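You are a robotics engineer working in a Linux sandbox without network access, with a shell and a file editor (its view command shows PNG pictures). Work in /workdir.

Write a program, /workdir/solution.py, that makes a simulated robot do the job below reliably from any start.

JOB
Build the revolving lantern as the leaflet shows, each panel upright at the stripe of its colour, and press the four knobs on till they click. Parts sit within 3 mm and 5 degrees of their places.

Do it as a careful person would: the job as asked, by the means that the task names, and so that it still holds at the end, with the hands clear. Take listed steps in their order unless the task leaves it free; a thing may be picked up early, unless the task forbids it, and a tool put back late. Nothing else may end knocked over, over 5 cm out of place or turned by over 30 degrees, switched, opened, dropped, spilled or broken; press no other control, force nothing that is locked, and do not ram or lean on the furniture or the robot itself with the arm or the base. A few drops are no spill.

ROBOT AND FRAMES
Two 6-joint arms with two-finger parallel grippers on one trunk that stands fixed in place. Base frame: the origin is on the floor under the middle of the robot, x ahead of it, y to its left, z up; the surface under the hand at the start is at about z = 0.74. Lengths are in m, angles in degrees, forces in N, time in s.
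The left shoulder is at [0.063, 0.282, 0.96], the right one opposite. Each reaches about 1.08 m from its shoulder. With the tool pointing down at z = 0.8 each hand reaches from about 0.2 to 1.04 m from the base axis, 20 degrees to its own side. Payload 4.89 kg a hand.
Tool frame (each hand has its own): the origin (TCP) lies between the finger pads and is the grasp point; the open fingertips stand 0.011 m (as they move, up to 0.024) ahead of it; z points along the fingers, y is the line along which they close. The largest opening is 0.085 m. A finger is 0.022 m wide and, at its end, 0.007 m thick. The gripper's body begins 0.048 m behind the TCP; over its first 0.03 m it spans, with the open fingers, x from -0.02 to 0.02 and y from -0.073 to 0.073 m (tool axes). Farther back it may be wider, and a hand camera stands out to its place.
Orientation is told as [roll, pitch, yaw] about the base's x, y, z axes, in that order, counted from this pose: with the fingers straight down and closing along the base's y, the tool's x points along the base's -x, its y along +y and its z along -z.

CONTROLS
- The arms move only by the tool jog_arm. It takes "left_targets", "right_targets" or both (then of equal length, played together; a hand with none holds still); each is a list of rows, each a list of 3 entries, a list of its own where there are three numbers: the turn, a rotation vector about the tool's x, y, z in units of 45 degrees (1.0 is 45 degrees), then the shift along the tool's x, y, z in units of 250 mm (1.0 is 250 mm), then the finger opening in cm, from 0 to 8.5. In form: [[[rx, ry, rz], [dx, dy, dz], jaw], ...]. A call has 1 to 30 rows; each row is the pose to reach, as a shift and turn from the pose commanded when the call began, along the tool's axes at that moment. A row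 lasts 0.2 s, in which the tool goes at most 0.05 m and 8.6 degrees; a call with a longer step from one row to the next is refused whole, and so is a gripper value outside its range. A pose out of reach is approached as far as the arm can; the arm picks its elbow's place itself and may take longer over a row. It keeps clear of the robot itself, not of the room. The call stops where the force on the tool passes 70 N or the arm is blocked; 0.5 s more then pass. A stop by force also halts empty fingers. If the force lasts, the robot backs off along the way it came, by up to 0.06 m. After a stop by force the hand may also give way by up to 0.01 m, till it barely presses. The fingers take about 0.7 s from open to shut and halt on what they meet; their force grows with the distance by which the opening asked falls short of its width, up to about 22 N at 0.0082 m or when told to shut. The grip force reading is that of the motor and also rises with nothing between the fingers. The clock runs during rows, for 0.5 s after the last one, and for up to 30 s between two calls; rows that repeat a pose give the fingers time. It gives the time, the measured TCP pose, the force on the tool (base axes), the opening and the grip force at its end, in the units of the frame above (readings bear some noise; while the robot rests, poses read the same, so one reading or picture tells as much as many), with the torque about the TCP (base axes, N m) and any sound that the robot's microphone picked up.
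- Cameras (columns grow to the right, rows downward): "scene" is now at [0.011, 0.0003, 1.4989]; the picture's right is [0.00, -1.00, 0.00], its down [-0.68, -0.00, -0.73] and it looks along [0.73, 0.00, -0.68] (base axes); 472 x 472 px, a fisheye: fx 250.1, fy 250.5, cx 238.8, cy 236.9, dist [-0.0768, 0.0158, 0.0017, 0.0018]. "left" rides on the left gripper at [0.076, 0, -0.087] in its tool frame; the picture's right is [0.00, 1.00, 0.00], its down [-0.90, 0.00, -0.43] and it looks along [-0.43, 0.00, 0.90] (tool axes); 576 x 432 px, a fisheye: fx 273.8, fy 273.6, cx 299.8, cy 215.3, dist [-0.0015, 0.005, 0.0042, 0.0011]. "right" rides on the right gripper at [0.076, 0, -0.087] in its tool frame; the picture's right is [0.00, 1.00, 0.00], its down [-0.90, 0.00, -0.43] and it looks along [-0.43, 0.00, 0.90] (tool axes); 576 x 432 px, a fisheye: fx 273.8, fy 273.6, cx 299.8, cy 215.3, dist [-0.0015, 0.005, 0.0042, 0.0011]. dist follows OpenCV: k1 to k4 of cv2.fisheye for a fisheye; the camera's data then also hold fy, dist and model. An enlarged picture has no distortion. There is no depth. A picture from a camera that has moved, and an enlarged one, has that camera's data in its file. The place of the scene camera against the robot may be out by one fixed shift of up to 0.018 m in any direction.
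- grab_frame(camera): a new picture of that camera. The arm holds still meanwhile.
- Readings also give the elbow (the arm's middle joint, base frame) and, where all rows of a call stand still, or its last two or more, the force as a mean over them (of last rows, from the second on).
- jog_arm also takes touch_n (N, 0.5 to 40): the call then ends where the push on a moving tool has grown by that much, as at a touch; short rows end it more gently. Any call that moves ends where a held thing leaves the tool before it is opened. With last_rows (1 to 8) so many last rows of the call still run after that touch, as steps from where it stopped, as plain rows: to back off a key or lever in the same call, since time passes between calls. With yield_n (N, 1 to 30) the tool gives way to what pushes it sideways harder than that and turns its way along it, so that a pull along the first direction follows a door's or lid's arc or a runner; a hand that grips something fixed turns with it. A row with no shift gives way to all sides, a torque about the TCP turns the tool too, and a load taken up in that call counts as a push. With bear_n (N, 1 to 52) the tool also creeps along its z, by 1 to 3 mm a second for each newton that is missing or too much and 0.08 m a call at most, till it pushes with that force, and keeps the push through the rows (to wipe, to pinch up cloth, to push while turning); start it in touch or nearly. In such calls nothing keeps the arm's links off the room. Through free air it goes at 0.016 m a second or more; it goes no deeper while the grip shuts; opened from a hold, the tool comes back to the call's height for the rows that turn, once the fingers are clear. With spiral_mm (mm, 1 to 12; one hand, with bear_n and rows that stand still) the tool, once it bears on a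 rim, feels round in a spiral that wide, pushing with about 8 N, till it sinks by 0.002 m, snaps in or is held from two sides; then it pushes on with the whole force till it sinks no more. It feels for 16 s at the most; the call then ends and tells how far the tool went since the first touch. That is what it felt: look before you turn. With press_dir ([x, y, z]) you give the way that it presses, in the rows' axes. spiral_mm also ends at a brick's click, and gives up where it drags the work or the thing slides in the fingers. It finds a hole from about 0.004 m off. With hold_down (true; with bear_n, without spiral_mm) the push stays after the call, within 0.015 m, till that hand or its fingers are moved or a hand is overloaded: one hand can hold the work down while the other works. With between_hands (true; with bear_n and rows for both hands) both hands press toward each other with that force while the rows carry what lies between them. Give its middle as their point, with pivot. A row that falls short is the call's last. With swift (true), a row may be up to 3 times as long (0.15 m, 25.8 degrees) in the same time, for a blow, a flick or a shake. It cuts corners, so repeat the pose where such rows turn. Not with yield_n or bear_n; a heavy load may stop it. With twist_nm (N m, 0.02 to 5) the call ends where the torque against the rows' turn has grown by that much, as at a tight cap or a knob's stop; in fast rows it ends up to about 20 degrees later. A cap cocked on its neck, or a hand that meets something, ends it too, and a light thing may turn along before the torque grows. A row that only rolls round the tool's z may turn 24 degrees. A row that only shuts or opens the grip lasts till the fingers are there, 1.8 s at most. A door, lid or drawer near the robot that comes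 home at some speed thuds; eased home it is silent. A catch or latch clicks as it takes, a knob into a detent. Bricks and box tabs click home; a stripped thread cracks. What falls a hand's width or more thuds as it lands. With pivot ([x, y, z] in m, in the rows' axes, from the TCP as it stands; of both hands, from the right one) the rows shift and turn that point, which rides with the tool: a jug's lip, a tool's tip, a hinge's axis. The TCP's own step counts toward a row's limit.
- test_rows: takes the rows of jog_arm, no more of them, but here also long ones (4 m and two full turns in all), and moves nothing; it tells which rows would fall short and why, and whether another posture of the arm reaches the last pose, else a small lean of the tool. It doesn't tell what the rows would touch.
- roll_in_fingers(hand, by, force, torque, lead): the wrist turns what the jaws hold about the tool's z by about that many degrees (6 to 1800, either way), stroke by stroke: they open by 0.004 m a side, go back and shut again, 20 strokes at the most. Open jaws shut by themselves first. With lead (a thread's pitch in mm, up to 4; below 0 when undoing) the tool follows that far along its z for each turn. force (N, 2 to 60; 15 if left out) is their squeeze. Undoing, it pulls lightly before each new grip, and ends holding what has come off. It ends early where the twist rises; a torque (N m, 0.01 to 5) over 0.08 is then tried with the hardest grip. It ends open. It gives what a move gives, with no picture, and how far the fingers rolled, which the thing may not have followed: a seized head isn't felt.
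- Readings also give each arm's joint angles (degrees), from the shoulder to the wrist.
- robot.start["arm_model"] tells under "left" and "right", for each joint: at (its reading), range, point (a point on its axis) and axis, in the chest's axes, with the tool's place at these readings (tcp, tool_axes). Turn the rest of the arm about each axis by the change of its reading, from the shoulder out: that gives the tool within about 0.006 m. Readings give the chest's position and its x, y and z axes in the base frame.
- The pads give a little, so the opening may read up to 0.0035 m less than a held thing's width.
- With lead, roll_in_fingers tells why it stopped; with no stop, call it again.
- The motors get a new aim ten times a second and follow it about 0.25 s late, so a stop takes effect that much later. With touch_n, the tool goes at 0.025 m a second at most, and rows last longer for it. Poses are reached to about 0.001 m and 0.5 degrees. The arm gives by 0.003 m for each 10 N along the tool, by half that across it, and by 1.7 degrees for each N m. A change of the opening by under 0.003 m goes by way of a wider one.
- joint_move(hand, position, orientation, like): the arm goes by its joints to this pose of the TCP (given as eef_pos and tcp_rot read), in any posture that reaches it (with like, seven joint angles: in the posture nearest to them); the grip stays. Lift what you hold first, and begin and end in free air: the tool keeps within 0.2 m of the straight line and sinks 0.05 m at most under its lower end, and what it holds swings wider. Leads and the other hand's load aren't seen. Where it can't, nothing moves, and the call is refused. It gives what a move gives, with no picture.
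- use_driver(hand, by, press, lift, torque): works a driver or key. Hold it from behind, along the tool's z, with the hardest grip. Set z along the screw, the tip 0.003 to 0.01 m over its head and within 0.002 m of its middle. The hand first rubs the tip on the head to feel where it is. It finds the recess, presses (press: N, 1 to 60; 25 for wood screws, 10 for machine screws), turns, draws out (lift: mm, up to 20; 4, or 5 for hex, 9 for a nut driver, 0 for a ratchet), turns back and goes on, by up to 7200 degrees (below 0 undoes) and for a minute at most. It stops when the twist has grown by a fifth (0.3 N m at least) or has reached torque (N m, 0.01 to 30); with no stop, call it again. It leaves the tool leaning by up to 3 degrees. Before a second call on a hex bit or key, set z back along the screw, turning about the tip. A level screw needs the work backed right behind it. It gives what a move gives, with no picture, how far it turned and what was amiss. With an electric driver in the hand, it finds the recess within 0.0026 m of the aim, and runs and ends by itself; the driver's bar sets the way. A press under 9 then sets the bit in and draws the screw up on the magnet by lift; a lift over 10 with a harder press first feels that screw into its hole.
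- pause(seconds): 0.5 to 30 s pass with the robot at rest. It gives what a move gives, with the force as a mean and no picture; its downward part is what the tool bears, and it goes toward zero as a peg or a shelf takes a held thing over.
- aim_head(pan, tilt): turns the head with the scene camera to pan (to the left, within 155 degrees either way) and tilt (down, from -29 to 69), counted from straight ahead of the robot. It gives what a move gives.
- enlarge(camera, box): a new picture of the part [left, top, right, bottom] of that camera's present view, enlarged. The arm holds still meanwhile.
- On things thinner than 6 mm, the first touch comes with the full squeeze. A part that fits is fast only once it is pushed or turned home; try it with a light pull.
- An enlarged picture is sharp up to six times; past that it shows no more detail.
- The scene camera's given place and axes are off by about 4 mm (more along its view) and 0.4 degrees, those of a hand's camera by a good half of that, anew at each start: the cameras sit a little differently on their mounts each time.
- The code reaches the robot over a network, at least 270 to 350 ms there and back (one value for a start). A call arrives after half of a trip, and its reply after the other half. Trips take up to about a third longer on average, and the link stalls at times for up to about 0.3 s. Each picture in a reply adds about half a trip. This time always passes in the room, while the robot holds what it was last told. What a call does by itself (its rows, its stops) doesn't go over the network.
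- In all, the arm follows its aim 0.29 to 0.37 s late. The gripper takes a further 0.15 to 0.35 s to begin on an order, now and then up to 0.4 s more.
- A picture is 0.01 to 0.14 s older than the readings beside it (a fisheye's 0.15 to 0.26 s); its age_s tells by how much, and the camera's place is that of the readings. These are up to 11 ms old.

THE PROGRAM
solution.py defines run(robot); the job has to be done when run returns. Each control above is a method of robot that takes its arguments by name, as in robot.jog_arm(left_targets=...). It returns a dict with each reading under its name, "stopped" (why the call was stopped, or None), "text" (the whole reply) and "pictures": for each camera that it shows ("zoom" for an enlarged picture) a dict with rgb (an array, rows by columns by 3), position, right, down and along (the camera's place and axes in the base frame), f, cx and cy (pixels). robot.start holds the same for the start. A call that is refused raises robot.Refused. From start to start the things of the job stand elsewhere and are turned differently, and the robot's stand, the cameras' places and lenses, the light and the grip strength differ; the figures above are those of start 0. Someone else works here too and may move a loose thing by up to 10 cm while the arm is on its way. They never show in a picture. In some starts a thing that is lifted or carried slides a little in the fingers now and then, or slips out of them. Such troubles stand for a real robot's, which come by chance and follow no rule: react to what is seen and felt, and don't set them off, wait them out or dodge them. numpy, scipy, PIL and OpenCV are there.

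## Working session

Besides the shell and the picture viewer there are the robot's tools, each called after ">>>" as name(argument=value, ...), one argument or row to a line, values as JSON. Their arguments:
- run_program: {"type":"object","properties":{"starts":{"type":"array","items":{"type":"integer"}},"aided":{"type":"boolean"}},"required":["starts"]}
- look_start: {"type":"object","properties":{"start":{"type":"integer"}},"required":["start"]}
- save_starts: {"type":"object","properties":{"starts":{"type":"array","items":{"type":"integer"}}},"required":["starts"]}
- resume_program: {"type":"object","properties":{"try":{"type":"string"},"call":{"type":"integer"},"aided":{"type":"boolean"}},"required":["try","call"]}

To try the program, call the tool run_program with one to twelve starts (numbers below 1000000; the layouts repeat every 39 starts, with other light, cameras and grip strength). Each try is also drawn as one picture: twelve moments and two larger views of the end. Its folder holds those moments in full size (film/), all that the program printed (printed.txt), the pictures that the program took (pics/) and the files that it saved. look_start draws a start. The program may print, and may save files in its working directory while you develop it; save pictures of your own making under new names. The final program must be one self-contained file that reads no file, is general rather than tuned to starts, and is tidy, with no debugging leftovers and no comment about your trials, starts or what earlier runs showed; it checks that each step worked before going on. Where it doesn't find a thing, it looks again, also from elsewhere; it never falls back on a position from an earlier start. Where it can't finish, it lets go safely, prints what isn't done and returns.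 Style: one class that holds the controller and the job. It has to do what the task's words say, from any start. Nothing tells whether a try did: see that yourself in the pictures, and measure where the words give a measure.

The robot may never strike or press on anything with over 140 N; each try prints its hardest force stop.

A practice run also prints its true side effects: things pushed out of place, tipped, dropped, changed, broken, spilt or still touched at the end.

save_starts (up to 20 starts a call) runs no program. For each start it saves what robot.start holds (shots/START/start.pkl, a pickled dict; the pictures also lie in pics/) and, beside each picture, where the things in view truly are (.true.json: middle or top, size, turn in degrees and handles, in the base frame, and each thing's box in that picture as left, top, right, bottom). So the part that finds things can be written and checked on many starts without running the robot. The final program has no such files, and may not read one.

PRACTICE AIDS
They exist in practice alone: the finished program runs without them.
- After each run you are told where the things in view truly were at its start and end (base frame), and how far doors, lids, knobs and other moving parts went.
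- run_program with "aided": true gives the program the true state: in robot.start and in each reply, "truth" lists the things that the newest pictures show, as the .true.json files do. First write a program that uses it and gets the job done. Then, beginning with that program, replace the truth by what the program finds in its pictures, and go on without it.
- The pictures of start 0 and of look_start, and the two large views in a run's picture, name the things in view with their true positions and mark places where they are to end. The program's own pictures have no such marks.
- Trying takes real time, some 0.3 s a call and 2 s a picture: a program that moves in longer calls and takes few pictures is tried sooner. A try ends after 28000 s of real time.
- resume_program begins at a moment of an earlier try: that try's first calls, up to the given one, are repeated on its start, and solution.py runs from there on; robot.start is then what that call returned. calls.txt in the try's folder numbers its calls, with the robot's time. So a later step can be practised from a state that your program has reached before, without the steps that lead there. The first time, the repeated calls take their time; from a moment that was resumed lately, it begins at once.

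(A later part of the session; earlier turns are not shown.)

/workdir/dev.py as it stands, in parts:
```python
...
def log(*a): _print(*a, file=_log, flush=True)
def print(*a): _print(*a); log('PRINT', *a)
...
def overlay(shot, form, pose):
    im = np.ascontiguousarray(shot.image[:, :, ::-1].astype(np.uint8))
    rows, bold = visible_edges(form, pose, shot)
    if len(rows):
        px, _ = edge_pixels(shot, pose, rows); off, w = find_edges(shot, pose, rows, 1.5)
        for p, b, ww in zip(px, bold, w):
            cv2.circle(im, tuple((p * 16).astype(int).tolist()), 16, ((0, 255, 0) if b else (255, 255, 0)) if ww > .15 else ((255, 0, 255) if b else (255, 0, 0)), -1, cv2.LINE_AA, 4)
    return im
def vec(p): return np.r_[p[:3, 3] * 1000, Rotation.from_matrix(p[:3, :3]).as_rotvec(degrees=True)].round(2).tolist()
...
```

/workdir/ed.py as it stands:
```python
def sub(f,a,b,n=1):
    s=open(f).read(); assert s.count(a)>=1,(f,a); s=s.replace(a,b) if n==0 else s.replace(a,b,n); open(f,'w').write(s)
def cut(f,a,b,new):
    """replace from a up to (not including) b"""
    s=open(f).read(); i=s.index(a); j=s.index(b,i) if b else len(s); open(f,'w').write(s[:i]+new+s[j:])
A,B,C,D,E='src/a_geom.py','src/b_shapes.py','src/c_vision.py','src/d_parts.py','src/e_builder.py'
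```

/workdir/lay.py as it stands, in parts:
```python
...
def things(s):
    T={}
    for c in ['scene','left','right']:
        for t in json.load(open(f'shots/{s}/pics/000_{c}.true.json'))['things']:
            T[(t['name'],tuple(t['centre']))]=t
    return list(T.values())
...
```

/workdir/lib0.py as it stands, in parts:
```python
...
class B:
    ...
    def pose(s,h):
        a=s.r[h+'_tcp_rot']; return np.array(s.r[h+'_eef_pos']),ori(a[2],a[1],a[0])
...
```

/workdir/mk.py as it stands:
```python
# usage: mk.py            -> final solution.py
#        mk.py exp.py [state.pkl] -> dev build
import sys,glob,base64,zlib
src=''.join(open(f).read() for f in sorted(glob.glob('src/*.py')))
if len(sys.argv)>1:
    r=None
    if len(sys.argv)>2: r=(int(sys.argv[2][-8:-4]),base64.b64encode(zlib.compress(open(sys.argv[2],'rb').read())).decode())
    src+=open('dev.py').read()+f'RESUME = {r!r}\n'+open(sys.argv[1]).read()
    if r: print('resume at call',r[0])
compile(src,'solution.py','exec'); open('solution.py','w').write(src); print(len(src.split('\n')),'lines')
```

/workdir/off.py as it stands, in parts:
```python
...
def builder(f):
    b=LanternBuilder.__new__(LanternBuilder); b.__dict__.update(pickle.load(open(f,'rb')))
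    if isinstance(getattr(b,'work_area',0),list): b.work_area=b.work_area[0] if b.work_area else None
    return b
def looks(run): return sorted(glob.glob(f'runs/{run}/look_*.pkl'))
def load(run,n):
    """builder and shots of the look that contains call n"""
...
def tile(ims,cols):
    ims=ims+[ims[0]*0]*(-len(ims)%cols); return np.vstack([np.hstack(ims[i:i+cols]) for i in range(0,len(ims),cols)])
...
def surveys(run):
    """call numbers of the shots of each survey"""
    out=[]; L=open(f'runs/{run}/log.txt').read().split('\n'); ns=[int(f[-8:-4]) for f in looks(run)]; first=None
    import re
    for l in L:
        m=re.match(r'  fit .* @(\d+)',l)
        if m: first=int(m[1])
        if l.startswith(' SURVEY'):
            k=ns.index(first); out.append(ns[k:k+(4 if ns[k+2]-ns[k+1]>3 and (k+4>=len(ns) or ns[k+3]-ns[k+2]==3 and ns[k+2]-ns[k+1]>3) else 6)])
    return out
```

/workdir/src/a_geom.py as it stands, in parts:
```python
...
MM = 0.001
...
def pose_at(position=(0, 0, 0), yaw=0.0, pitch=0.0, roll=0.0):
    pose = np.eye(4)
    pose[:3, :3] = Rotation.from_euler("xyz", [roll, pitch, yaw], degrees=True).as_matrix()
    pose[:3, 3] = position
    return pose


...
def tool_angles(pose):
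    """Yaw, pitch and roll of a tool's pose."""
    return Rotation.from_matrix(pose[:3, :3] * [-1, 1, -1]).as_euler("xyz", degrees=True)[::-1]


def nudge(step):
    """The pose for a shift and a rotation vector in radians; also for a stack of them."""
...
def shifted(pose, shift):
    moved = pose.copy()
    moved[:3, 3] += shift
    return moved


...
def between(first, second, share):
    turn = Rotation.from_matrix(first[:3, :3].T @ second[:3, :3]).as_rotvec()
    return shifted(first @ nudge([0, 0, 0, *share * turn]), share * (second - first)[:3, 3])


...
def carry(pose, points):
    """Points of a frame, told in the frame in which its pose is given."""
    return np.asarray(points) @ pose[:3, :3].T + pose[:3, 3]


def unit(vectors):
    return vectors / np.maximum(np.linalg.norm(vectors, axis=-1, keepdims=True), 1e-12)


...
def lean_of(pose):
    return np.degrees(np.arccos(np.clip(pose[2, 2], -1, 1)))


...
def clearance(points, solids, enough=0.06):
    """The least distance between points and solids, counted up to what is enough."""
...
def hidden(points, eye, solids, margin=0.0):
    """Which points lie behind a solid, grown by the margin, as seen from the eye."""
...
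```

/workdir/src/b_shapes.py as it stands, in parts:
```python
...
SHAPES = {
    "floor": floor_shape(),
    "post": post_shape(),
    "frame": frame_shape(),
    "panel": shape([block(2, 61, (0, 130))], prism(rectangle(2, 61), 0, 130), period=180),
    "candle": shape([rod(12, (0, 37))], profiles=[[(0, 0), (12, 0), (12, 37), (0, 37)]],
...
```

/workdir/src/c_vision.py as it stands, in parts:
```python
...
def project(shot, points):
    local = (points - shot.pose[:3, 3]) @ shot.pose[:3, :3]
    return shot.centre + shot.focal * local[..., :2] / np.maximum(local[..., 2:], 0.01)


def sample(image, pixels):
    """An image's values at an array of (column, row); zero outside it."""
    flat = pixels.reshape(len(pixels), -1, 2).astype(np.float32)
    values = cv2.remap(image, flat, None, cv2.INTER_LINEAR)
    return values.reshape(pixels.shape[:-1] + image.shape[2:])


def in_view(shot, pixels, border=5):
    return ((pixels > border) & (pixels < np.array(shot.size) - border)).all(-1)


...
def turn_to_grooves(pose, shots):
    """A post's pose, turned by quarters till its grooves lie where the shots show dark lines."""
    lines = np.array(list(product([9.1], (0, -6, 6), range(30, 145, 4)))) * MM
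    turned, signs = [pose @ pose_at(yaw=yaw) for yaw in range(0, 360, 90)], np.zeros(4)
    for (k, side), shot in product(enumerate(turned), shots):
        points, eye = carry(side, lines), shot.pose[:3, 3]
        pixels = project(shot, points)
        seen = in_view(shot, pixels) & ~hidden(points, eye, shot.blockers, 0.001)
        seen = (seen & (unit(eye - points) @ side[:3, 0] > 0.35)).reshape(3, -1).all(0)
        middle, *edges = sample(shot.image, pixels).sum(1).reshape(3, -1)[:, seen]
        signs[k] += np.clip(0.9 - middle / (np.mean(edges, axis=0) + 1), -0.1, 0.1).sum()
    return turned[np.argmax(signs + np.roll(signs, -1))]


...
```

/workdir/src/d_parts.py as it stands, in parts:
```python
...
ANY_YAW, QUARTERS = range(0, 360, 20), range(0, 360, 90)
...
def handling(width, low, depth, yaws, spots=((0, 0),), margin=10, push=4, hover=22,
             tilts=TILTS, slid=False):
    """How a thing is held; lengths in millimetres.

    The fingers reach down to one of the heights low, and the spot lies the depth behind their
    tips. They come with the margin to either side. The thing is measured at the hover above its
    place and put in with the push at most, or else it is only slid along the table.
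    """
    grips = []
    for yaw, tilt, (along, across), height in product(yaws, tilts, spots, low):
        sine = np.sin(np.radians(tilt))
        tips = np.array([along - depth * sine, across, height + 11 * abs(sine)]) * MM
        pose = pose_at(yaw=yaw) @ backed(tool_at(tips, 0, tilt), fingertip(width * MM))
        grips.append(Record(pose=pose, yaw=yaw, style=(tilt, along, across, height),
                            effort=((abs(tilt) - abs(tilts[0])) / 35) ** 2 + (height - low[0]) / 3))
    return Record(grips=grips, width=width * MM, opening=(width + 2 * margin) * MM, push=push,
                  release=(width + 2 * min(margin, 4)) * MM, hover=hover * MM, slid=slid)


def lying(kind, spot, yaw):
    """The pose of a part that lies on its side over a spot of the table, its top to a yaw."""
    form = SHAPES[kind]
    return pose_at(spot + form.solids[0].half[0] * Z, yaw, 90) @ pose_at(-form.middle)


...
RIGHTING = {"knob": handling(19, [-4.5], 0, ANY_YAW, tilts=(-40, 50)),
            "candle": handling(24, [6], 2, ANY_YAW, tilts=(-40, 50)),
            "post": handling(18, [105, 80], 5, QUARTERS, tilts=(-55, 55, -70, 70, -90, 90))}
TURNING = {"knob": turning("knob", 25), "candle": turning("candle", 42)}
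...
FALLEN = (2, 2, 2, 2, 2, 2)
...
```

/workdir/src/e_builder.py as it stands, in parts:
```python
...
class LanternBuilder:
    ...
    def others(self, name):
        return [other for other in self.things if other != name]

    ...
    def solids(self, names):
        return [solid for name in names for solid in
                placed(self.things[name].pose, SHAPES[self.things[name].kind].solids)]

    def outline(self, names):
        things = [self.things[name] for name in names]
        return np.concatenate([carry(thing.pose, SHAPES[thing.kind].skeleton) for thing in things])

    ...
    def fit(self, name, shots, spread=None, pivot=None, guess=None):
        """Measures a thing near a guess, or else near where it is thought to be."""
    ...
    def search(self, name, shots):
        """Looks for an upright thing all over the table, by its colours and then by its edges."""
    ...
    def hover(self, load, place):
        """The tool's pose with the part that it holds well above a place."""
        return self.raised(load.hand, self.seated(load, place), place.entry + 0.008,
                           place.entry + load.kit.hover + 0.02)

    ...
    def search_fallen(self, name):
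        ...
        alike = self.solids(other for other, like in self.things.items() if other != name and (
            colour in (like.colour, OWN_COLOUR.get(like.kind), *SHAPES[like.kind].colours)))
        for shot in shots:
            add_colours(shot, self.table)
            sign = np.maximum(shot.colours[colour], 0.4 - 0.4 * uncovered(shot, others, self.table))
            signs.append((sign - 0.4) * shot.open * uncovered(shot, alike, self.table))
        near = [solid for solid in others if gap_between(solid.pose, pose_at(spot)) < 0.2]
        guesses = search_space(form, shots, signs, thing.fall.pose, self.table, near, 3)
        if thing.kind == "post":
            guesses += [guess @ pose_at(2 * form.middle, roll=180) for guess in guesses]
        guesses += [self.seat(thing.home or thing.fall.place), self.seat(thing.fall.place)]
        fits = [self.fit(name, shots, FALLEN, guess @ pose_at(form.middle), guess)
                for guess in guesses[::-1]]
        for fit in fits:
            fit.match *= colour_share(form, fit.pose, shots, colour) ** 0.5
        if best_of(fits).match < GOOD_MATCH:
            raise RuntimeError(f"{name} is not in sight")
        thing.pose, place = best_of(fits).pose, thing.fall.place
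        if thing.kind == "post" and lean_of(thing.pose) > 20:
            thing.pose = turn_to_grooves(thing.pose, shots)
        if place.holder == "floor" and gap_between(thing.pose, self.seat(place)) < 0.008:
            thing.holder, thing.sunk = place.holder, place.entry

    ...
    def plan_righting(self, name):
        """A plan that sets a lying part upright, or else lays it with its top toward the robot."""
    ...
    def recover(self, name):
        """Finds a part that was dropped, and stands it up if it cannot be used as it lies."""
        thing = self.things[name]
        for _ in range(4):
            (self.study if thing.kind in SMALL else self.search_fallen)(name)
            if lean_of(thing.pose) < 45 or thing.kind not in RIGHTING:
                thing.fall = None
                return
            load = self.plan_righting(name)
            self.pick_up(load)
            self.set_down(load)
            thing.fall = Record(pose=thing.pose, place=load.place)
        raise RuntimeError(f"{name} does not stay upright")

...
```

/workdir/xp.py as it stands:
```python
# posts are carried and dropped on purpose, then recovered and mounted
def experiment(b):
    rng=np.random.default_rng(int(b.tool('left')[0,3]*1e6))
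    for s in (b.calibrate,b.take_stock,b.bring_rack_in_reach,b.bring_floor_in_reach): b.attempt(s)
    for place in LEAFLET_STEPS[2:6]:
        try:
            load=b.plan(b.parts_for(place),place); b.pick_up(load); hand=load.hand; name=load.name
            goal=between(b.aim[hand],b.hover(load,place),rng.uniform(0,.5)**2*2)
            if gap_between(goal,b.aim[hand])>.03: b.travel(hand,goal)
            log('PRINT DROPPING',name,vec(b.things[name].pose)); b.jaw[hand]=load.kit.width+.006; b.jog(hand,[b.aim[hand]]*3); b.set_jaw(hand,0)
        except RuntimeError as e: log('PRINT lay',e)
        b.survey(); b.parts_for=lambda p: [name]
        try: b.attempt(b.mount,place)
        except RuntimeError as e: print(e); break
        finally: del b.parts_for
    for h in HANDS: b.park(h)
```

```bash
cd /workdir; for r in 040_start3 040_start8; do echo "## $r"; grep -E "^== [SF]|PRINT|^ plan|FOUND|VERIFY|heard" runs/$r/log.txt | sed -e 's/array//g; s/, np.float64(0.0))//; s/^   j\([0-9]*\) .*heard.: /  j\1 /' | cut -c1-140 | tail -n +2; done
```

```text
## 040_start3
 plan ['post 0', 'post 1', 'post 2', 'post 3'] ('post 3', 'left', ([180.,   0.,   0.]), ([0.    , 0.    , 0.1402]), 0 0.9s
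PRINT DROPPING post 3 [787.0, 20.06, 827.91, -0.01, 0.27, -120.7]
PRINT lay post 3 slipped out of the fingers
 plan ['post 3'] ('post 3', 'left', ([180.,   0.,   0.]), ([0.    , 0.    , 0.1402]), 0 0.4s
PRINT Setback: post 3 is not where it was.
== STANDUP post 3 call 139 t403.6
== FALLEN post 3 call 139 t403.6
 FOUND post 3 None [788.03, 19.83, 770.23, 0.01, 0.11, -124.24]
 plan ['post 3'] ('post 3', 'left', ([180.,   0.,   0.]), ([0.    , 0.    , 0.1402]), 0 0.3s
 VERIFY post 3 True [0.74, -0.07, 0.04, 0.08, -0.24, -0.11]
 plan ['post 0', 'post 1', 'post 2'] ('post 0', 'right', ([  0., -10.,   0.]), ([-0.0012,  0.    ,  0.1417]), 0 0.8s
PRINT DROPPING post 0 [802.35, -220.74, 823.26, 0.06, 0.09, -69.8]
PRINT lay post 0 slipped out of the fingers
 plan ['post 0'] ('post 0', 'right', ([  0., -10.,   0.]), ([-0.0012,  0.    ,  0.1417]), 0 0.5s
 VERIFY post 0 True [0.3, -0.3, 0.58, -0.05, -0.05, 0.06]
 plan ['post 1', 'post 2'] ('post 2', 'right', ([180.,   0.,   0.]), ([0.    , 0.    , 0.1402]), 0 1.1s
PRINT DROPPING post 2 [766.64, -124.39, 824.11, -0.43, 0.31, -71.3]
PRINT lay post 2 slipped out of the fingers
 plan ['post 2'] ('post 2', 'right', ([180.,   0.,   0.]), ([0.    , 0.    , 0.1402]), 0 0.5s
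 VERIFY post 2 True [0.06, 0.31, 0.08, 0.07, -0.09, 0.09]
 plan ['post 1'] ('post 1', 'right', ([90.,  0.,  0.]), ([0.    , 0.    , 0.1402]), 0 0.5s
PRINT DROPPING post 1 [781.75, -172.41, 820.91, -0.1, 0.59, -70.3]
PRINT lay post 1 slipped out of the fingers
 plan ['post 1'] ('post 1', 'right', ([90.,  0.,  0.]), ([0.    , 0.    , 0.1402]), 0 0.4s
 VERIFY post 1 True [-0.42, -0.02, 0.38, -0.04, -0.01, -0.0]
## 040_start8
 plan ['post 0', 'post 1', 'post 2', 'post 3'] ('post 3', 'left', ([180.,  10.,   0.]), ([-0.0012,  0.    ,  0.1417]), 0 0.9s
PRINT DROPPING post 3 [767.36, -117.81, 821.36, 0.32, 0.47, -90.02]
PRINT lay post 3 slipped out of the fingers
 plan ['post 3'] ('post 3', 'left', ([180.,  10.,   0.]), ([-0.0012,  0.    ,  0.1417]), 0 0.3s
 VERIFY post 3 True [-0.11, 0.47, 0.93, -0.03, 0.13, -0.06]
 plan ['post 0', 'post 1', 'post 2'] ('post 0', 'right', ([  0., -10.,   0.]), ([-0.0012,  0.    ,  0.1417]), 0 1.0s
PRINT DROPPING post 0 [777.18, -221.4, 822.68, -0.32, -0.71, -124.73]
PRINT lay post 0 slipped out of the fingers
 plan ['post 0'] ('post 0', 'right', ([  0., -10.,   0.]), ([-0.0012,  0.    ,  0.1417]), 0 0.3s
PRINT Setback: post 0 is not where it was.
== STANDUP post 0 call 203 t570.8
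== FALLEN post 0 call 203 t570.8
 FOUND post 0 None [765.13, -281.91, 770.99, -17.71, -18.57, -115.47]
PRINT Setback: no hand can bring post 0 to where it belongs.
PRINT Setback: no hand can bring post 0 to where it belongs.
PRINT Setback: no hand can bring post 0 to where it belongs.
PRINT Setback: no hand can bring post 0 to where it belongs.
PRINT the step 'mount' failed again and again
```

```bash
cd /workdir; cat > t33.py <<'EOF'
# overlay of a fallen thing in its search views: t33.py RUN firstcall
from off import *
run=sys.argv[1]; ims=[]
for first in map(int,sys.argv[2:]):
    L=open(f'runs/{run}/log.txt').read().split('\n'); k=[i for i,l in enumerate(L) if l.startswith('== FALLEN') and f'call {first} ' in l][0]
    name=' '.join(L[k].split()[2:-3]); fl=[l for l in L[k:] if l.startswith((' FOUND','PRINT'))][0]
    ns=[int(f[-8:-4]) for f in looks(run) if int(f[-8:-4])>first][:4]
    for n in ns:
        b,sh=load(run,n); s=sh[-1]; im=s.image[:,:,::-1].astype(np.uint8)
        if fl.startswith(' FOUND'):
            v=np.array(eval(fl[fl.index('['):])); pose=nudge(np.r_[v[:3]*MM,np.radians(v[3:])]); im=overlay(s,SHAPES[b.things[name].kind],pose)
        ims.append(cv2.resize(im,(400,400),interpolation=cv2.INTER_AREA)[::-1,::-1])
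cv2.imwrite('v.jpg',tile(ims,4))
EOF
python t33.py 040_start8 203
```

```text
(no output)
```

View /workdir/v.jpg

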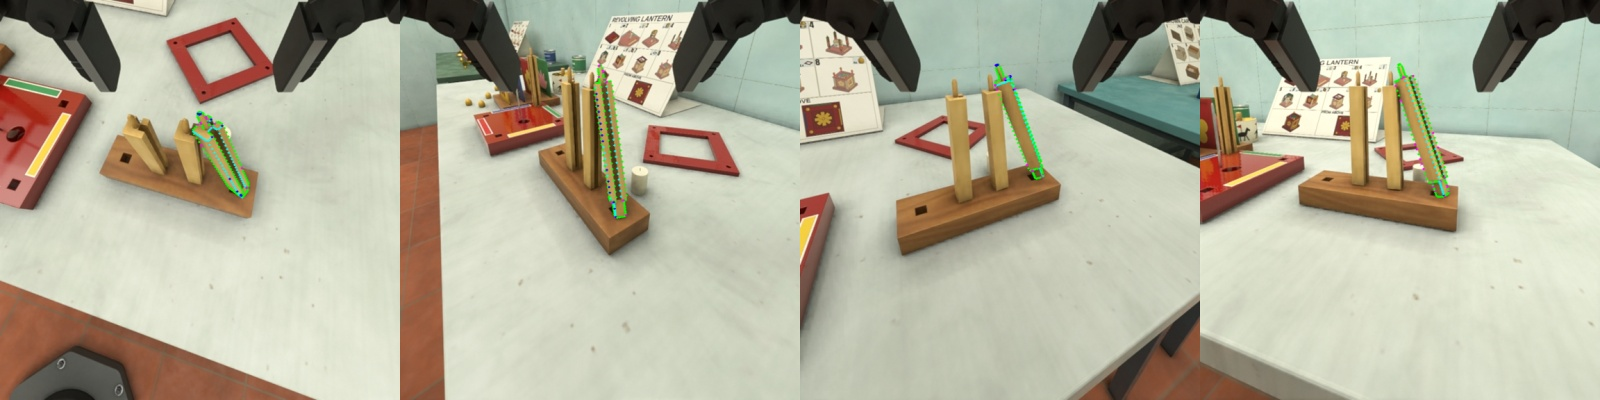

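```bash
cd /workdir; cat > p6.py <<'EOF'
from ed import *
sub(D,'''handling(18, [105, 80], 5, QUARTERS, tilts=(-55, 55, -70, 70, -90, 90))}''','''handling(18, [116, 95, 75], 5, QUARTERS, margin=6,
                             tilts=(0, -30, 30, -55, 55, -70, 70, -90, 90))}''')
sub(D,'''effort=((abs(tilt) - abs(tilts[0])) / 35) ** 2 + (height - low[0]) / 3))''','''effort=((abs(tilt) - abs(tilts[0])) / 35) ** 2
                            + 4 * low.index(height)))''')
sub(E,"if lean_of(thing.pose) < 45 or thing.kind not in RIGHTING:","if lean_of(thing.pose) < 8 or thing.kind not in RIGHTING:")
EOF
python p6.py; cat > t34.py <<'EOF'
from off import *
b=builder('runs/040_start8/state_0203.pkl'); t=b.things['post 0']
v=np.array([765.13, -281.91, 770.99, -17.71, -18.57, -115.47]); t.pose=nudge(np.r_[v[:3]*MM,np.radians(v[3:])])
def tr():
    t0=time.time()
    try: p=b.plan_righting('post 0'); print(p.hand,tool_angles(p.grip).round(),p.grip[:3,3],'take',tool_angles(t.pose@p.grip).round(),'put',vec(p.place.seat),round(time.time()-t0,1))
    except RuntimeError as e: print(e,round(time.time()-t0,1))
tr()
rng=np.random.default_rng(0); k=0
while k<25:
    t.pose=lying('post',np.r_[rng.uniform(.63,.98),rng.uniform(-.45,.1),b.table],rng.uniform(0,360))@pose_at(yaw=90*rng.integers(4))
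    c=clearance(b.outline(['post 0']),b.solids(b.others('post 0')))
    if c<0: continue
    k+=1; print(b.outline(['post 0']).mean(0)[:2],round(c,3),end=' '); tr()
EOF
python t34.py
```

```text
right [ 0. 30.  0.] [0.0096 0.     0.1015] take [-115.    9.    5.] put [766.12, -399.98, 739.38, 0.0, 0.0, 0.0] 0.7
[ 0.8529 -0.3016] 0.007 right [  0. -90.   0.] [-0.0192  0.      0.127 ] take [15.  0.  0.] put [686.2, -480.07, 739.38, 0.0, 0.0, 0.0] 2.0
[ 0.8854 -0.3534] 0.036 right [  0. -90.   0.] [-0.0192  0.      0.127 ] take [-49.   0.   0.] put [666.01, -300.09, 739.38, 0.0, 0.0, 0.0] 1.8
[ 0.6735 -0.0812] 0.008 right [90. 55. -0.] [0.     0.0157 0.1389] take [ 53. -35.   0.] put [645.8, -100.11, 739.38, 0.0, 0.0, 0.0] 1.0
[ 0.87   -0.0923] 0.034 right [180. -70.   0.] [ 0.018  -0.      0.0936] take [-112.   20.    0.] put [766.14, -419.98, 739.38, 0.0, 0.0, 135.0] 6.4
[ 0.6773 -0.0532] 0.024 right [90. 55. -0.] [0.     0.0157 0.1389] take [  9. -35.   0.] put [645.8, -100.11, 739.38, 0.0, 0.0, 0.0] 0.9
[ 0.9214 -0.0171] 0.058 left [ 90. -55.   0.] [-0.     -0.0157  0.1389] take [86. 35. -0.] put [865.8, -99.88, 739.38, 0.0, 0.0, 180.0] 1.5
[ 0.6505 -0.2651] 0.028 right [ 0. 90. 90.] [-0.     -0.0192  0.127 ] take [-126.    0.    0.] put [646.03, -320.11, 739.38, 0.0, 0.0, 0.0] 0.6
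[ 0.7716 -0.3408] 0.012 right [   0.   90. -180.] [-0.0192  0.      0.086 ] take [-147.    0.    0.] put [706.1, -380.05, 739.38, 0.0, 0.0, 90.0] 1.0
[0.9783 0.0719] 0.036 left [-90.  70.  -0.] [-0.     -0.018   0.1346] take [-14. -20.   0.] put [685.93, -220.07, 739.38, 0.0, 0.0, 180.0] 5.1
[ 0.9688 -0.4419] 0.06 no hand can set post 0 upright 5.6
[ 0.965  -0.3682] 0.054 no hand can set post 0 upright 4.8
[0.9107 0.0579] 0.037 left [  0. -70.   0.] [-0.018   0.      0.0936] take [96. 20. -0.] put [686.1, -380.07, 739.38, -0.0, -0.0, -90.0] 6.1
[ 0.8862 -0.1121] 0.014 no hand can set post 0 upright 7.0
[ 0.8817 -0.4412] 0.06 right [  0. -55.   0.] [-0.0157  0.      0.1389] take [-87.  35.  -0.] put [826.12, -399.92, 739.38, 0.0, 0.0, 0.0] 0.2
[ 0.9552 -0.4136] 0.06 right [ 0. 90.  0.] [0.0192 0.     0.086 ] take [123.   0.   0.] put [686.18, -460.07, 739.38, -0.0, -0.0, -90.0] 2.3
[ 0.6533 -0.2606] 0.015 right [-90.  55.   0.] [-0.     -0.0157  0.1389] take [-25. -35.   0.] put [646.01, -300.11, 739.38, 0.0, 0.0, 0.0] 0.5
[ 0.8351 -0.1452] 0.009 right [90. 70. -0.] [0.     0.018  0.1136] take [111. -20.   0.] put [645.8, -100.11, 739.38, 0.0, 0.0, 0.0] 0.4
[ 0.7577 -0.4067] 0.044 right [  0. -55.   0.] [-0.0157  0.      0.1389] take [-125.   35.    0.] put [806.12, -399.94, 739.38, 0.0, 0.0, 0.0] 0.3
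[ 0.9327 -0.4173] 0.06 right [  0. -55.   0.] [-0.0157  0.      0.1389] take [137.  35.   0.] put [826.18, -459.92, 739.38, 0.0, 0.0, 0.0] 0.3
[ 0.7406 -0.3495] 0.025 right [ 90. -55.   0.] [-0.     -0.0157  0.1389] take [-43.  35.  -0.] put [646.01, -300.11, 739.38, 0.0, 0.0, 0.0] 0.4
[0.8919 0.0234] 0.034 left [ 90. -70.   0.] [-0.     -0.018   0.0936] take [89. 20. -0.] put [825.07, 600.08, 739.38, -0.0, -0.0, -90.0] 10.3
[ 0.8324 -0.3432] 0.04 right [-90.  55.   0.] [-0.     -0.0157  0.1389] take [  9. -35.   0.] put [826.09, -379.92, 739.38, 0.0, 0.0, 0.0] 0.5
[ 0.6322 -0.025 ] 0.009 right [ 0. 90.  0.] [0.0192 0.     0.086 ] take [172.   0.   0.] put [766.16, -439.98, 739.38, -0.0, -0.0, -90.0] 7.4
[ 0.6553 -0.175 ] 0.06 right [ 90. -55.   0.] [-0.     -0.0157  0.1389] take [-92.  35.  -0.] put [645.8, -100.11, 739.38, 0.0, 0.0, 0.0] 0.7
[ 0.6607 -0.2327] 0.007 right [ 0. 70.  0.] [0.018  0.     0.1346] take [134. -20.   0.] put [645.89, -180.11, 739.38, 0.0, 0.0, 90.0] 1.5/workdir/t34.py:14: UserWarning: Gimbal lock detected. Setting third angle to zero since it is not possible to uniquely determine all angles.
  k+=1; print(b.outline(['post 0']).mean(0)[:2],round(c,3),end=' '); tr()
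```

```bash
cd /workdir; cat > t35.py <<'EOF'
from off import *
import warnings; warnings.simplefilter('ignore')
lines = np.array(list(product([9.1], (0, -6, 6), range(30, 145, 4)))) * MM
G,P=[],[]
for run in ['034_start13','034_start17','034_start40','034_start45','034_start49','034_start54','037_start20','037_start21']:
    L=open(f'runs/{run}/log.txt').read()
    import re
    a=int(re.search(r'== MOUNT green-blue post call (\d+)',L)[1]); z=int(re.search(r'== MOUNT blue panel call (\d+)',L)[1])
    g,p=[],[]
    for n in [int(f[-8:-4]) for f in looks(run) if a<int(f[-8:-4])<z][::2]:
        b,shots=load(run,n)
        for name in [f'post {k}' for k in range(4)]:
            t=b.things[name]
            for shot in shots:
                f=b.fit(name,[shot],(1,1,1,1,1,2))
                if f.match<.7: continue
                for k in range(4):
                    side=f.pose@pose_at(yaw=90*k); points, eye = carry(side, lines), shot.pose[:3, 3]
                    pixels = project(shot, points)
                    seen = in_view(shot, pixels) & ~hidden(points, eye, shot.blockers, 0.001)
                    seen = (seen & (unit(eye - points) @ side[:3, 0] > 0.35)).reshape(3, -1).all(0)
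                    middle, *edges = sample(shot.image, pixels).sum(1).reshape(3, -1)[:, seen]
                    if seen.sum()>8: (g if k<2 else p).append(np.median(middle/(np.mean(edges,axis=0)+1)))
    print(run,'groove',len(g),np.percentile(g,[0,50,100]).round(2),'plain',len(p),np.percentile(p,[0,50,100]).round(2))
EOF
python t35.py
```

```text
034_start13 groove 20 [0.3  0.34 0.46] plain 17 [0.94 1.02 1.03]
034_start17 groove 16 [0.3  0.34 0.44] plain 9 [0.94 1.02 1.03]
034_start40 groove 15 [0.29 0.35 0.42] plain 20 [0.95 1.01 1.03]
034_start45 groove 14 [0.31 0.34 0.38] plain 14 [0.94 1.   1.04]
034_start49 groove 14 [0.3  0.34 0.36] plain 20 [0.91 1.01 1.04]
034_start54 groove 13 [0.29 0.32 0.41] plain 20 [0.93 0.97 1.03]
037_start20 groove 15 [0.3  0.34 0.38] plain 16 [0.94 1.02 1.04]
037_start21 groove 28 [0.29 0.34 0.43] plain 15 [0.94 1.02 1.04]
```

```bash
cd /workdir; python - <<'EOF'
from ed import *
sub(C,"np.clip(0.9 - middle / (np.mean(edges, axis=0) + 1), -0.1, 0.1).sum()","np.sum(0.7 - np.minimum(middle / (np.mean(edges, axis=0) + 1), 1))")
sub(E,'if thing.kind == "post" and lean_of(thing.pose) > 20:','if thing.kind == "post":')
sub('xp.py',"goal=between(b.aim[hand],b.hover(load,place),rng.uniform(0,.5)**2*2)","goal=shifted(between(b.aim[hand],b.hover(load,place),rng.uniform(.1,.7)),[rng.uniform(-.03,.03),0,.05])@pose_at(pitch=rng.uniform(-7,7),roll=rng.uniform(-7,7))")
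EOF
python mk.py xp.py
```

```text
1985 lines
```

>>> run_program(
  starts=[3,8,5,11],
)

```text
start 3: the program ran to its end; ended at 1225 s after 390 calls; force stops 0; side effects: lantern post4 is still touched; picture: runs/041_start3/film.png
truly, at the start (base frame, m): stub candle middle [0.985, -0.454, 0.759], turned 70.0 degrees; picture drum middle [0.989, 0.514, 0.784], turned 86.0 degrees; grooved post middle [0.75, -0.075, 0.836], turned -70.0 degrees; grooved post middle [0.767, -0.124, 0.836], turned -70.0 degrees; grooved post middle [0.785, -0.173, 0.836], turned -70.0 degrees; grooved post middle [0.803, -0.222, 0.836], turned -70.0 degrees; red blossom panel middle [0.89, 0.312, 0.813], turned -84.0 degrees; yellow butterfly panel middle [0.807, 0.303, 0.813], turned -84.0 degrees; green lotus panel middle [0.932, 0.316, 0.813], turned -84.0 degrees; blue moon panel middle [0.848, 0.307, 0.813], turned -84.0 degrees; top frame middle [1.065, -0.23, 0.744], turned -130.0 degrees; corner knob middle [0.755, 0.455, 0.752], turned 172.0 degrees; corner knob middle [0.794, 0.588, 0.752], turned 175.0 degrees; corner knob middle [0.73, 0.349, 0.752], turned -98.0 degrees; corner knob middle [0.854, 0.481, 0.752], turned -101.0 degrees; post block middle [0.776, -0.148, 0.755], turned -70.0 degrees
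truly, at the end (base frame, m): stub candle middle [0.985, -0.454, 0.759], turned 70.0 degrees; picture drum middle [0.989, 0.514, 0.784], turned 86.0 degrees; grooved post middle [0.832, 0.129, 0.835], turned -180.0 degrees; grooved post middle [0.767, -0.124, 0.836], turned -70.0 degrees; grooved post middle [0.785, -0.173, 0.836], turned -70.0 degrees; grooved post middle [0.501, -0.5, 1.101], turned 90.0 degrees; red blossom panel middle [0.89, 0.312, 0.813], turned -84.0 degrees; yellow butterfly panel middle [0.807, 0.303, 0.813], turned -84.0 degrees; green lotus panel middle [0.932, 0.316, 0.813], turned -84.0 degrees; blue moon panel middle [0.848, 0.307, 0.813], turned -84.0 degrees; top frame middle [1.065, -0.23, 0.744], turned -130.0 degrees; corner knob middle [0.755, 0.455, 0.752], turned 172.0 degrees; corner knob middle [0.794, 0.588, 0.752], turned 175.0 degrees; corner knob middle [0.73, 0.349, 0.752], turned -98.0 degrees; corner knob middle [0.854, 0.481, 0.752], turned -101.0 degrees
Setback: post 3 is not where it was.
Setback: post 0 is not where it was.
solution.py:1669: UserWarning: Gimbal lock detected. Setting third angle to zero since it is not possible to uniquely determine all angles.
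  return self.plan([name], place_in(None, pose), kit)
solution.py:1078: UserWarning: Gimbal lock detected. Setting third angle to zero since it is not possible to uniquely determine all angles.
  ends = np.array([self.coordinates(hand, pose) for pose in (self.aim[hand], goal)])
Setback: there is no clear way for the right hand.
Setback: there is no clear way for the right hand.
Setback: there is no clear way for the right hand.
Setback: there is no clear way for the right hand.
the step 'mount' failed again and again

start 8: the program ran to its end; ended at 1831 s after 590 calls; force stops 0; side effects: none; picture: runs/041_start8/film.png
truly, at the start (base frame, m): stub candle middle [0.837, -0.24, 0.759], turned 146.0 degrees; picture drum middle [0.991, 0.328, 0.784], turned 39.0 degrees; grooved post middle [0.767, -0.119, 0.836], turned -90.0 degrees; grooved post middle [0.767, -0.171, 0.836], turned -90.0 degrees; grooved post middle [0.767, -0.223, 0.836], turned -90.0 degrees; grooved post middle [0.766, -0.275, 0.836], turned -90.0 degrees; red blossom panel middle [0.844, 0.266, 0.813], turned -90.0 degrees; yellow butterfly panel middle [0.76, 0.267, 0.813], turned -90.0 degrees; green lotus panel middle [0.886, 0.266, 0.813], turned -90.0 degrees; blue moon panel middle [0.802, 0.266, 0.813], turned -90.0 degrees; top frame middle [1.007, -0.198, 0.744], turned -50.0 degrees; corner knob middle [0.702, 0.313, 0.752], turned -121.0 degrees; corner knob middle [0.671, 0.355, 0.752], turned 32.0 degrees; corner knob middle [0.736, 0.399, 0.752], turned -73.0 degrees; corner knob middle [0.782, 0.49, 0.752], turned 30.0 degrees; panel block middle [0.827, 0.266, 0.753], turned -90.0 degrees
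truly, at the end (base frame, m): stub candle middle [0.837, -0.24, 0.759], turned 146.0 degrees; picture drum middle [0.991, 0.328, 0.784], turned 39.0 degrees; grooved post middle [0.822, 0.144, 0.835], turned 180.0 degrees; grooved post middle [0.768, -0.171, 0.836], turned -89.0 degrees; grooved post middle [0.769, -0.223, 0.836], turned -89.0 degrees; grooved post middle [0.618, -0.387, 0.749], turned 114.0 degrees; red blossom panel middle [0.844, 0.266, 0.813], turned -90.0 degrees; yellow butterfly panel middle [0.76, 0.267, 0.813], turned -90.0 degrees; green lotus panel middle [0.886, 0.266, 0.813], turned -90.0 degrees; blue moon panel middle [0.802, 0.266, 0.813], turned -90.0 degrees; top frame middle [1.007, -0.198, 0.744], turned -50.0 degrees; corner knob middle [0.702, 0.313, 0.752], turned -121.0 degrees; corner knob middle [0.671, 0.355, 0.752], turned 32.0 degrees; corner knob middle [0.736, 0.399, 0.752], turned -73.0 degrees; corner knob middle [0.782, 0.49, 0.752], turned 30.0 degrees
Setback: post 3 is not where it was.
Setback: no hand can set post 3 upright.
Setback: post 0 is not where it was.
Setback: post 0 slipped out of the fingers.
Setback: post 0 is not where it was.
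Setback: post 0 is not where it was.
Setback: no hand can set post 0 upright.
the step 'mount' failed again and again

start 5: the program ran to its end; ended at 573 s after 191 calls; force stops 5, the hardest at 311 N; side effects: lantern floor is still touched; picture: runs/041_start5/film.png
truly, at the start (base frame, m): stub candle middle [0.901, -0.436, 0.759], turned 57.0 degrees; picture drum middle [1.039, 0.358, 0.784], turned -104.0 degrees; grooved post middle [0.749, -0.194, 0.836], turned -70.0 degrees; grooved post middle [0.766, -0.243, 0.836], turned -70.0 degrees; grooved post middle [0.784, -0.292, 0.836], turned -70.0 degrees; grooved post middle [0.802, -0.341, 0.836], turned -70.0 degrees; red blossom panel middle [0.801, 0.189, 0.813], turned -101.0 degrees; yellow butterfly panel middle [0.719, 0.205, 0.813], turned -101.0 degrees; green lotus panel middle [0.842, 0.18, 0.813], turned -101.0 degrees; blue moon panel middle [0.76, 0.197, 0.813], turned -101.0 degrees; top frame middle [1.018, -0.305, 0.744], turned -173.0 degrees; corner knob middle [0.651, 0.369, 0.752], turned 154.0 degrees; corner knob middle [0.712, 0.384, 0.752], turned -135.0 degrees; corner knob middle [0.753, 0.329, 0.752], turned 19.0 degrees; corner knob middle [0.825, 0.315, 0.752], turned 68.0 degrees; panel block middle [0.784, 0.192, 0.753], turned -101.0 degrees
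truly, at the end (base frame, m): stub candle middle [0.901, -0.436, 0.759], turned 57.0 degrees; picture drum middle [1.039, 0.358, 0.784], turned -104.0 degrees; grooved post middle [0.808, -0.222, 0.773], turned -34.0 degrees; grooved post middle [0.762, -0.245, 0.837], turned -70.0 degrees; grooved post middle [0.786, -0.296, 0.837], turned -70.0 degrees; grooved post middle [0.802, -0.341, 0.836], turned -70.0 degrees; red blossom panel middle [0.801, 0.189, 0.813], turned -101.0 degrees; yellow butterfly panel middle [0.719, 0.205, 0.813], turned -101.0 degrees; green lotus panel middle [0.84, 0.182, 0.813], turned -101.0 degrees; blue moon panel middle [0.76, 0.197, 0.813], turned -101.0 degrees; top frame middle [1.018, -0.305, 0.744], turned -173.0 degrees; corner knob middle [0.651, 0.369, 0.752], turned 154.0 degrees; corner knob middle [0.712, 0.384, 0.752], turned -135.0 degrees; corner knob middle [0.753, 0.329, 0.752], turned 19.0 degrees; corner knob middle [0.825, 0.315, 0.752], turned 68.0 degrees; post block middle [0.775, -0.267, 0.755], turned -70.0 degrees
Setback: post 3 is not where it was.
Setback: the left arm was stopped: stopped in row 3 (right hand): the force on the tool passed its limit at 102 N (the readings are from after the stop); the commanded pose is now the measured one.
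Setback: the right arm was stopped: stopped in row 1 (right hand): the force on the tool passed its limit at 114 N (the readings are from after the stop); the commanded pose is now the measured one.
Setback: the right arm was stopped: stopped in row 3 (right hand): the force on the tool passed its limit at 187 N (the readings are from after the stop); the commanded pose is now the measured one.
Setback: the right arm was stopped: stopped in row 3 (right hand): the force on the tool passed its limit at 226 N (the readings are from after the stop); the commanded pose is now the measured one.
the step 'mount' failed again and again
 File "solution.py", line 1143, in travel
    self.glide(hand, way(1), way)
    ~~~~~~~~~~^^^^^^^^^^^^^^^^^^^
  File "solution.py", line 1036, in glide
    raise RuntimeError(f"the {hand} arm was stopped: {self.readings['stopped']}")
RuntimeError: the left arm was stopped: stopped in row 3 (right hand): the arm was blocked (forearm on something outside); the commanded pose is now the measured one

start 11: the program ran to its end; ended at 1931 s after 620 calls; force stops 0; side effects: none; picture: runs/041_start11/film.png
truly, at the start (base frame, m): stub candle middle [0.773, -0.431, 0.759], turned 76.0 degrees; picture drum middle [0.977, 0.434, 0.784], turned -14.0 degrees; grooved post middle [0.73, -0.162, 0.836], turned -63.0 degrees; grooved post middle [0.754, -0.208, 0.836], turned -63.0 degrees; grooved post middle [0.778, -0.254, 0.836], turned -63.0 degrees; grooved post middle [0.802, -0.301, 0.836], turned -63.0 degrees; red blossom panel middle [0.892, 0.236, 0.813], turned -86.0 degrees; yellow butterfly panel middle [0.808, 0.23, 0.813], turned -86.0 degrees; green lotus panel middle [0.934, 0.239, 0.813], turned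 -86.0 degrees; blue moon panel middle [0.85, 0.233, 0.813], turned -86.0 degrees; top frame middle [1.006, -0.286, 0.744], turned 52.0 degrees; corner knob middle [0.715, 0.218, 0.752], turned -86.0 degrees; corner knob middle [0.735, 0.464, 0.752], turned -124.0 degrees; corner knob middle [0.819, 0.434, 0.752], turned -176.0 degrees; corner knob middle [0.722, 0.347, 0.752], turned -117.0 degrees; post block middle [0.766, -0.231, 0.755], turned -63.0 degrees
truly, at the end (base frame, m): stub candle middle [0.773, -0.431, 0.759], turned 76.0 degrees; picture drum middle [0.977, 0.434, 0.784], turned -14.0 degrees; grooved post middle [0.83, 0.097, 0.835], turned -178.0 degrees; grooved post middle [0.725, 0.035, 0.779], turned -180.0 degrees; grooved post middle [0.778, -0.254, 0.836], turned -63.0 degrees; grooved post middle [0.834, -0.033, 0.835], turned 92.0 degrees; red blossom panel middle [0.892, 0.236, 0.813], turned -86.0 degrees; yellow butterfly panel middle [0.808, 0.23, 0.813], turned -86.0 degrees; green lotus panel middle [0.934, 0.239, 0.813], turned -86.0 degrees; blue moon panel middle [0.85, 0.233, 0.813], turned -86.0 degrees; top frame middle [1.006, -0.286, 0.744], turned 52.0 degrees; corner knob middle [0.715, 0.218, 0.752], turned -86.0 degrees; corner knob middle [0.735, 0.464, 0.752], turned -124.0 degrees; corner knob middle [0.819, 0.434, 0.752], turned -176.0 degrees; corner knob middle [0.722, 0.347, 0.752], turned -117.0 degrees
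Setback: post 3 is not where it was.
Setback: no hand can set post 3 upright.
Setback: post 0 is not where it was.
Setback: post 2 is not where it was.
Setback: no hand can set post 2 upright.
Setback: no hand can set post 2 upright.
Setback: no hand can set post 2 upright.
Setback: something is in the way of post 2.
the step 'mount' failed again and again
```

```bash
cd /workdir; grep -n -m1 "FALLEN" runs/041_start5/log.txt; awk '/ FOUND/{p=1} p' runs/041_start5/log.txt | grep -v "^  fit\|NOTE" | sed -e 's/array//g; s/T\[[^]]*\]//' | cut -c1-215 | head -24;  grep -c . runs/041_start5/log.txt
```

```text
274:== FALLEN post 3 call 141 t410.9
 FOUND post 3 None [820.07, -89.85, 778.07, -79.93, -47.21, 44.51]
 plan ['post 3'] ('post 3', 'right', ([ 90., -70.,   0.]), ([-0.    , -0.018 ,  0.1346]), 0, np.float64(0.0)) 0.4s
  route left 1 legs 0.1s
   j156 t488.2 l n16  p[0.5294, 0.1733, 1.0706] r[0.1, -35.1, -42.1] F[0.2, 0.9, 0.3]  g0.0852  
  route right 3 legs 0.2s
   j157 t490.2 r n4  p[0.6427, -0.1361, 0.9754] r[0.0, -55.2, 26.1] F[-0.2, -0.2, 0.7]  g0.0854  
   j158 t497.2 r n30  p[0.6804, -0.0129, 0.9747] r[-1.9, 18.0, 146.0] F[0.0, -0.5, -0.5]  g0.0854  
   j159 t498.9 r n4  p[0.6812, -0.0112, 0.9744] r[-2.2, 19.5, 148.3] F[0.7, 0.2, -0.2]  g0.0854  
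   j160 t501.3 r n7  p[0.6824, -0.0101, 0.8667] r[-2.2, 19.5, 148.3] F[-0.7, 0.3, 0.6]  g0.0854  
   j163 t505.5 r n1  p[0.6824, -0.0101, 0.8669] r[-2.2, 19.5, 148.3] F[-0.1, 0.5, 0.1]  g0.0297  
   j164 t507.0 r n3  p[0.6854, -0.0114, 0.854] r[-1.4, 20.2, 148.6] F[0.0, 0.0, -0.6]  g0.0297  
   j165 t511.1 r n15 {'touch_n': 5} p[0.7033, -0.0207, 0.8006] r[-1.5, 20.2, 148.6] F[0.3, -0.2, -0.4]  g0.0297  
   j166 t512.6 r n3 {'touch_n': 3} p[0.7043, -0.0206, 0.7977] r[-1.4, 20.2, 148.6] F[-0.1, -0.2, -1.2]  g0.0297  
   j167 t514.1 r n1  p[0.7043, -0.0205, 0.7978] r[-1.5, 20.3, 148.6] F[0.3, -0.3, 0.0]  g0.0182  
   j168 t518.7 r n18 {'touch_n': 15} p[0.7045, -0.0201, 0.8701] r[-1.5, 20.2, 148.6] F[0.5, -0.2, -0.4]  g0.0182  
  route right 2 legs 1.3s
   j169 t527.0 r n30  p[0.7078, -0.0315, 1.0472] r[-0.5, -35.9, 28.1] F[0.1, 0.0, 0.1]  g0.0182  
   j170 t528.4 r n2  p[0.7078, -0.0314, 1.0471] r[-0.5, -35.9, 28.1] F[0.6, -0.2, -0.1]  g0.0182  
   j171 t533.3 r n20  p[0.8107, -0.1469, 0.9187] r[0.0, -69.9, -45.1] F[-0.4, 0.9, -0.3]  g0.0182  
  inhand [2.28, 0.23, 0.94, -0.13, -2.5, 0.03]
  route right 1 legs 0.1s
   j175 t539.7 r n3  p[0.8109, -0.1478, 0.9205] r[-0.2, -67.4, -44.9] F[-1.0, 0.2, -0.2]  g0.0182  
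   j176 t542.5 r n9 {'touch_n': 3} p[0.8108, -0.1477, 0.8857] r[-0.2, -67.4, -44.9] F[-0.5, 0.2, -0.3]  g0.0182  
  inhand [-0.37, -0.14, -0.03, 0.05, 0.02, 0.02]
370
```

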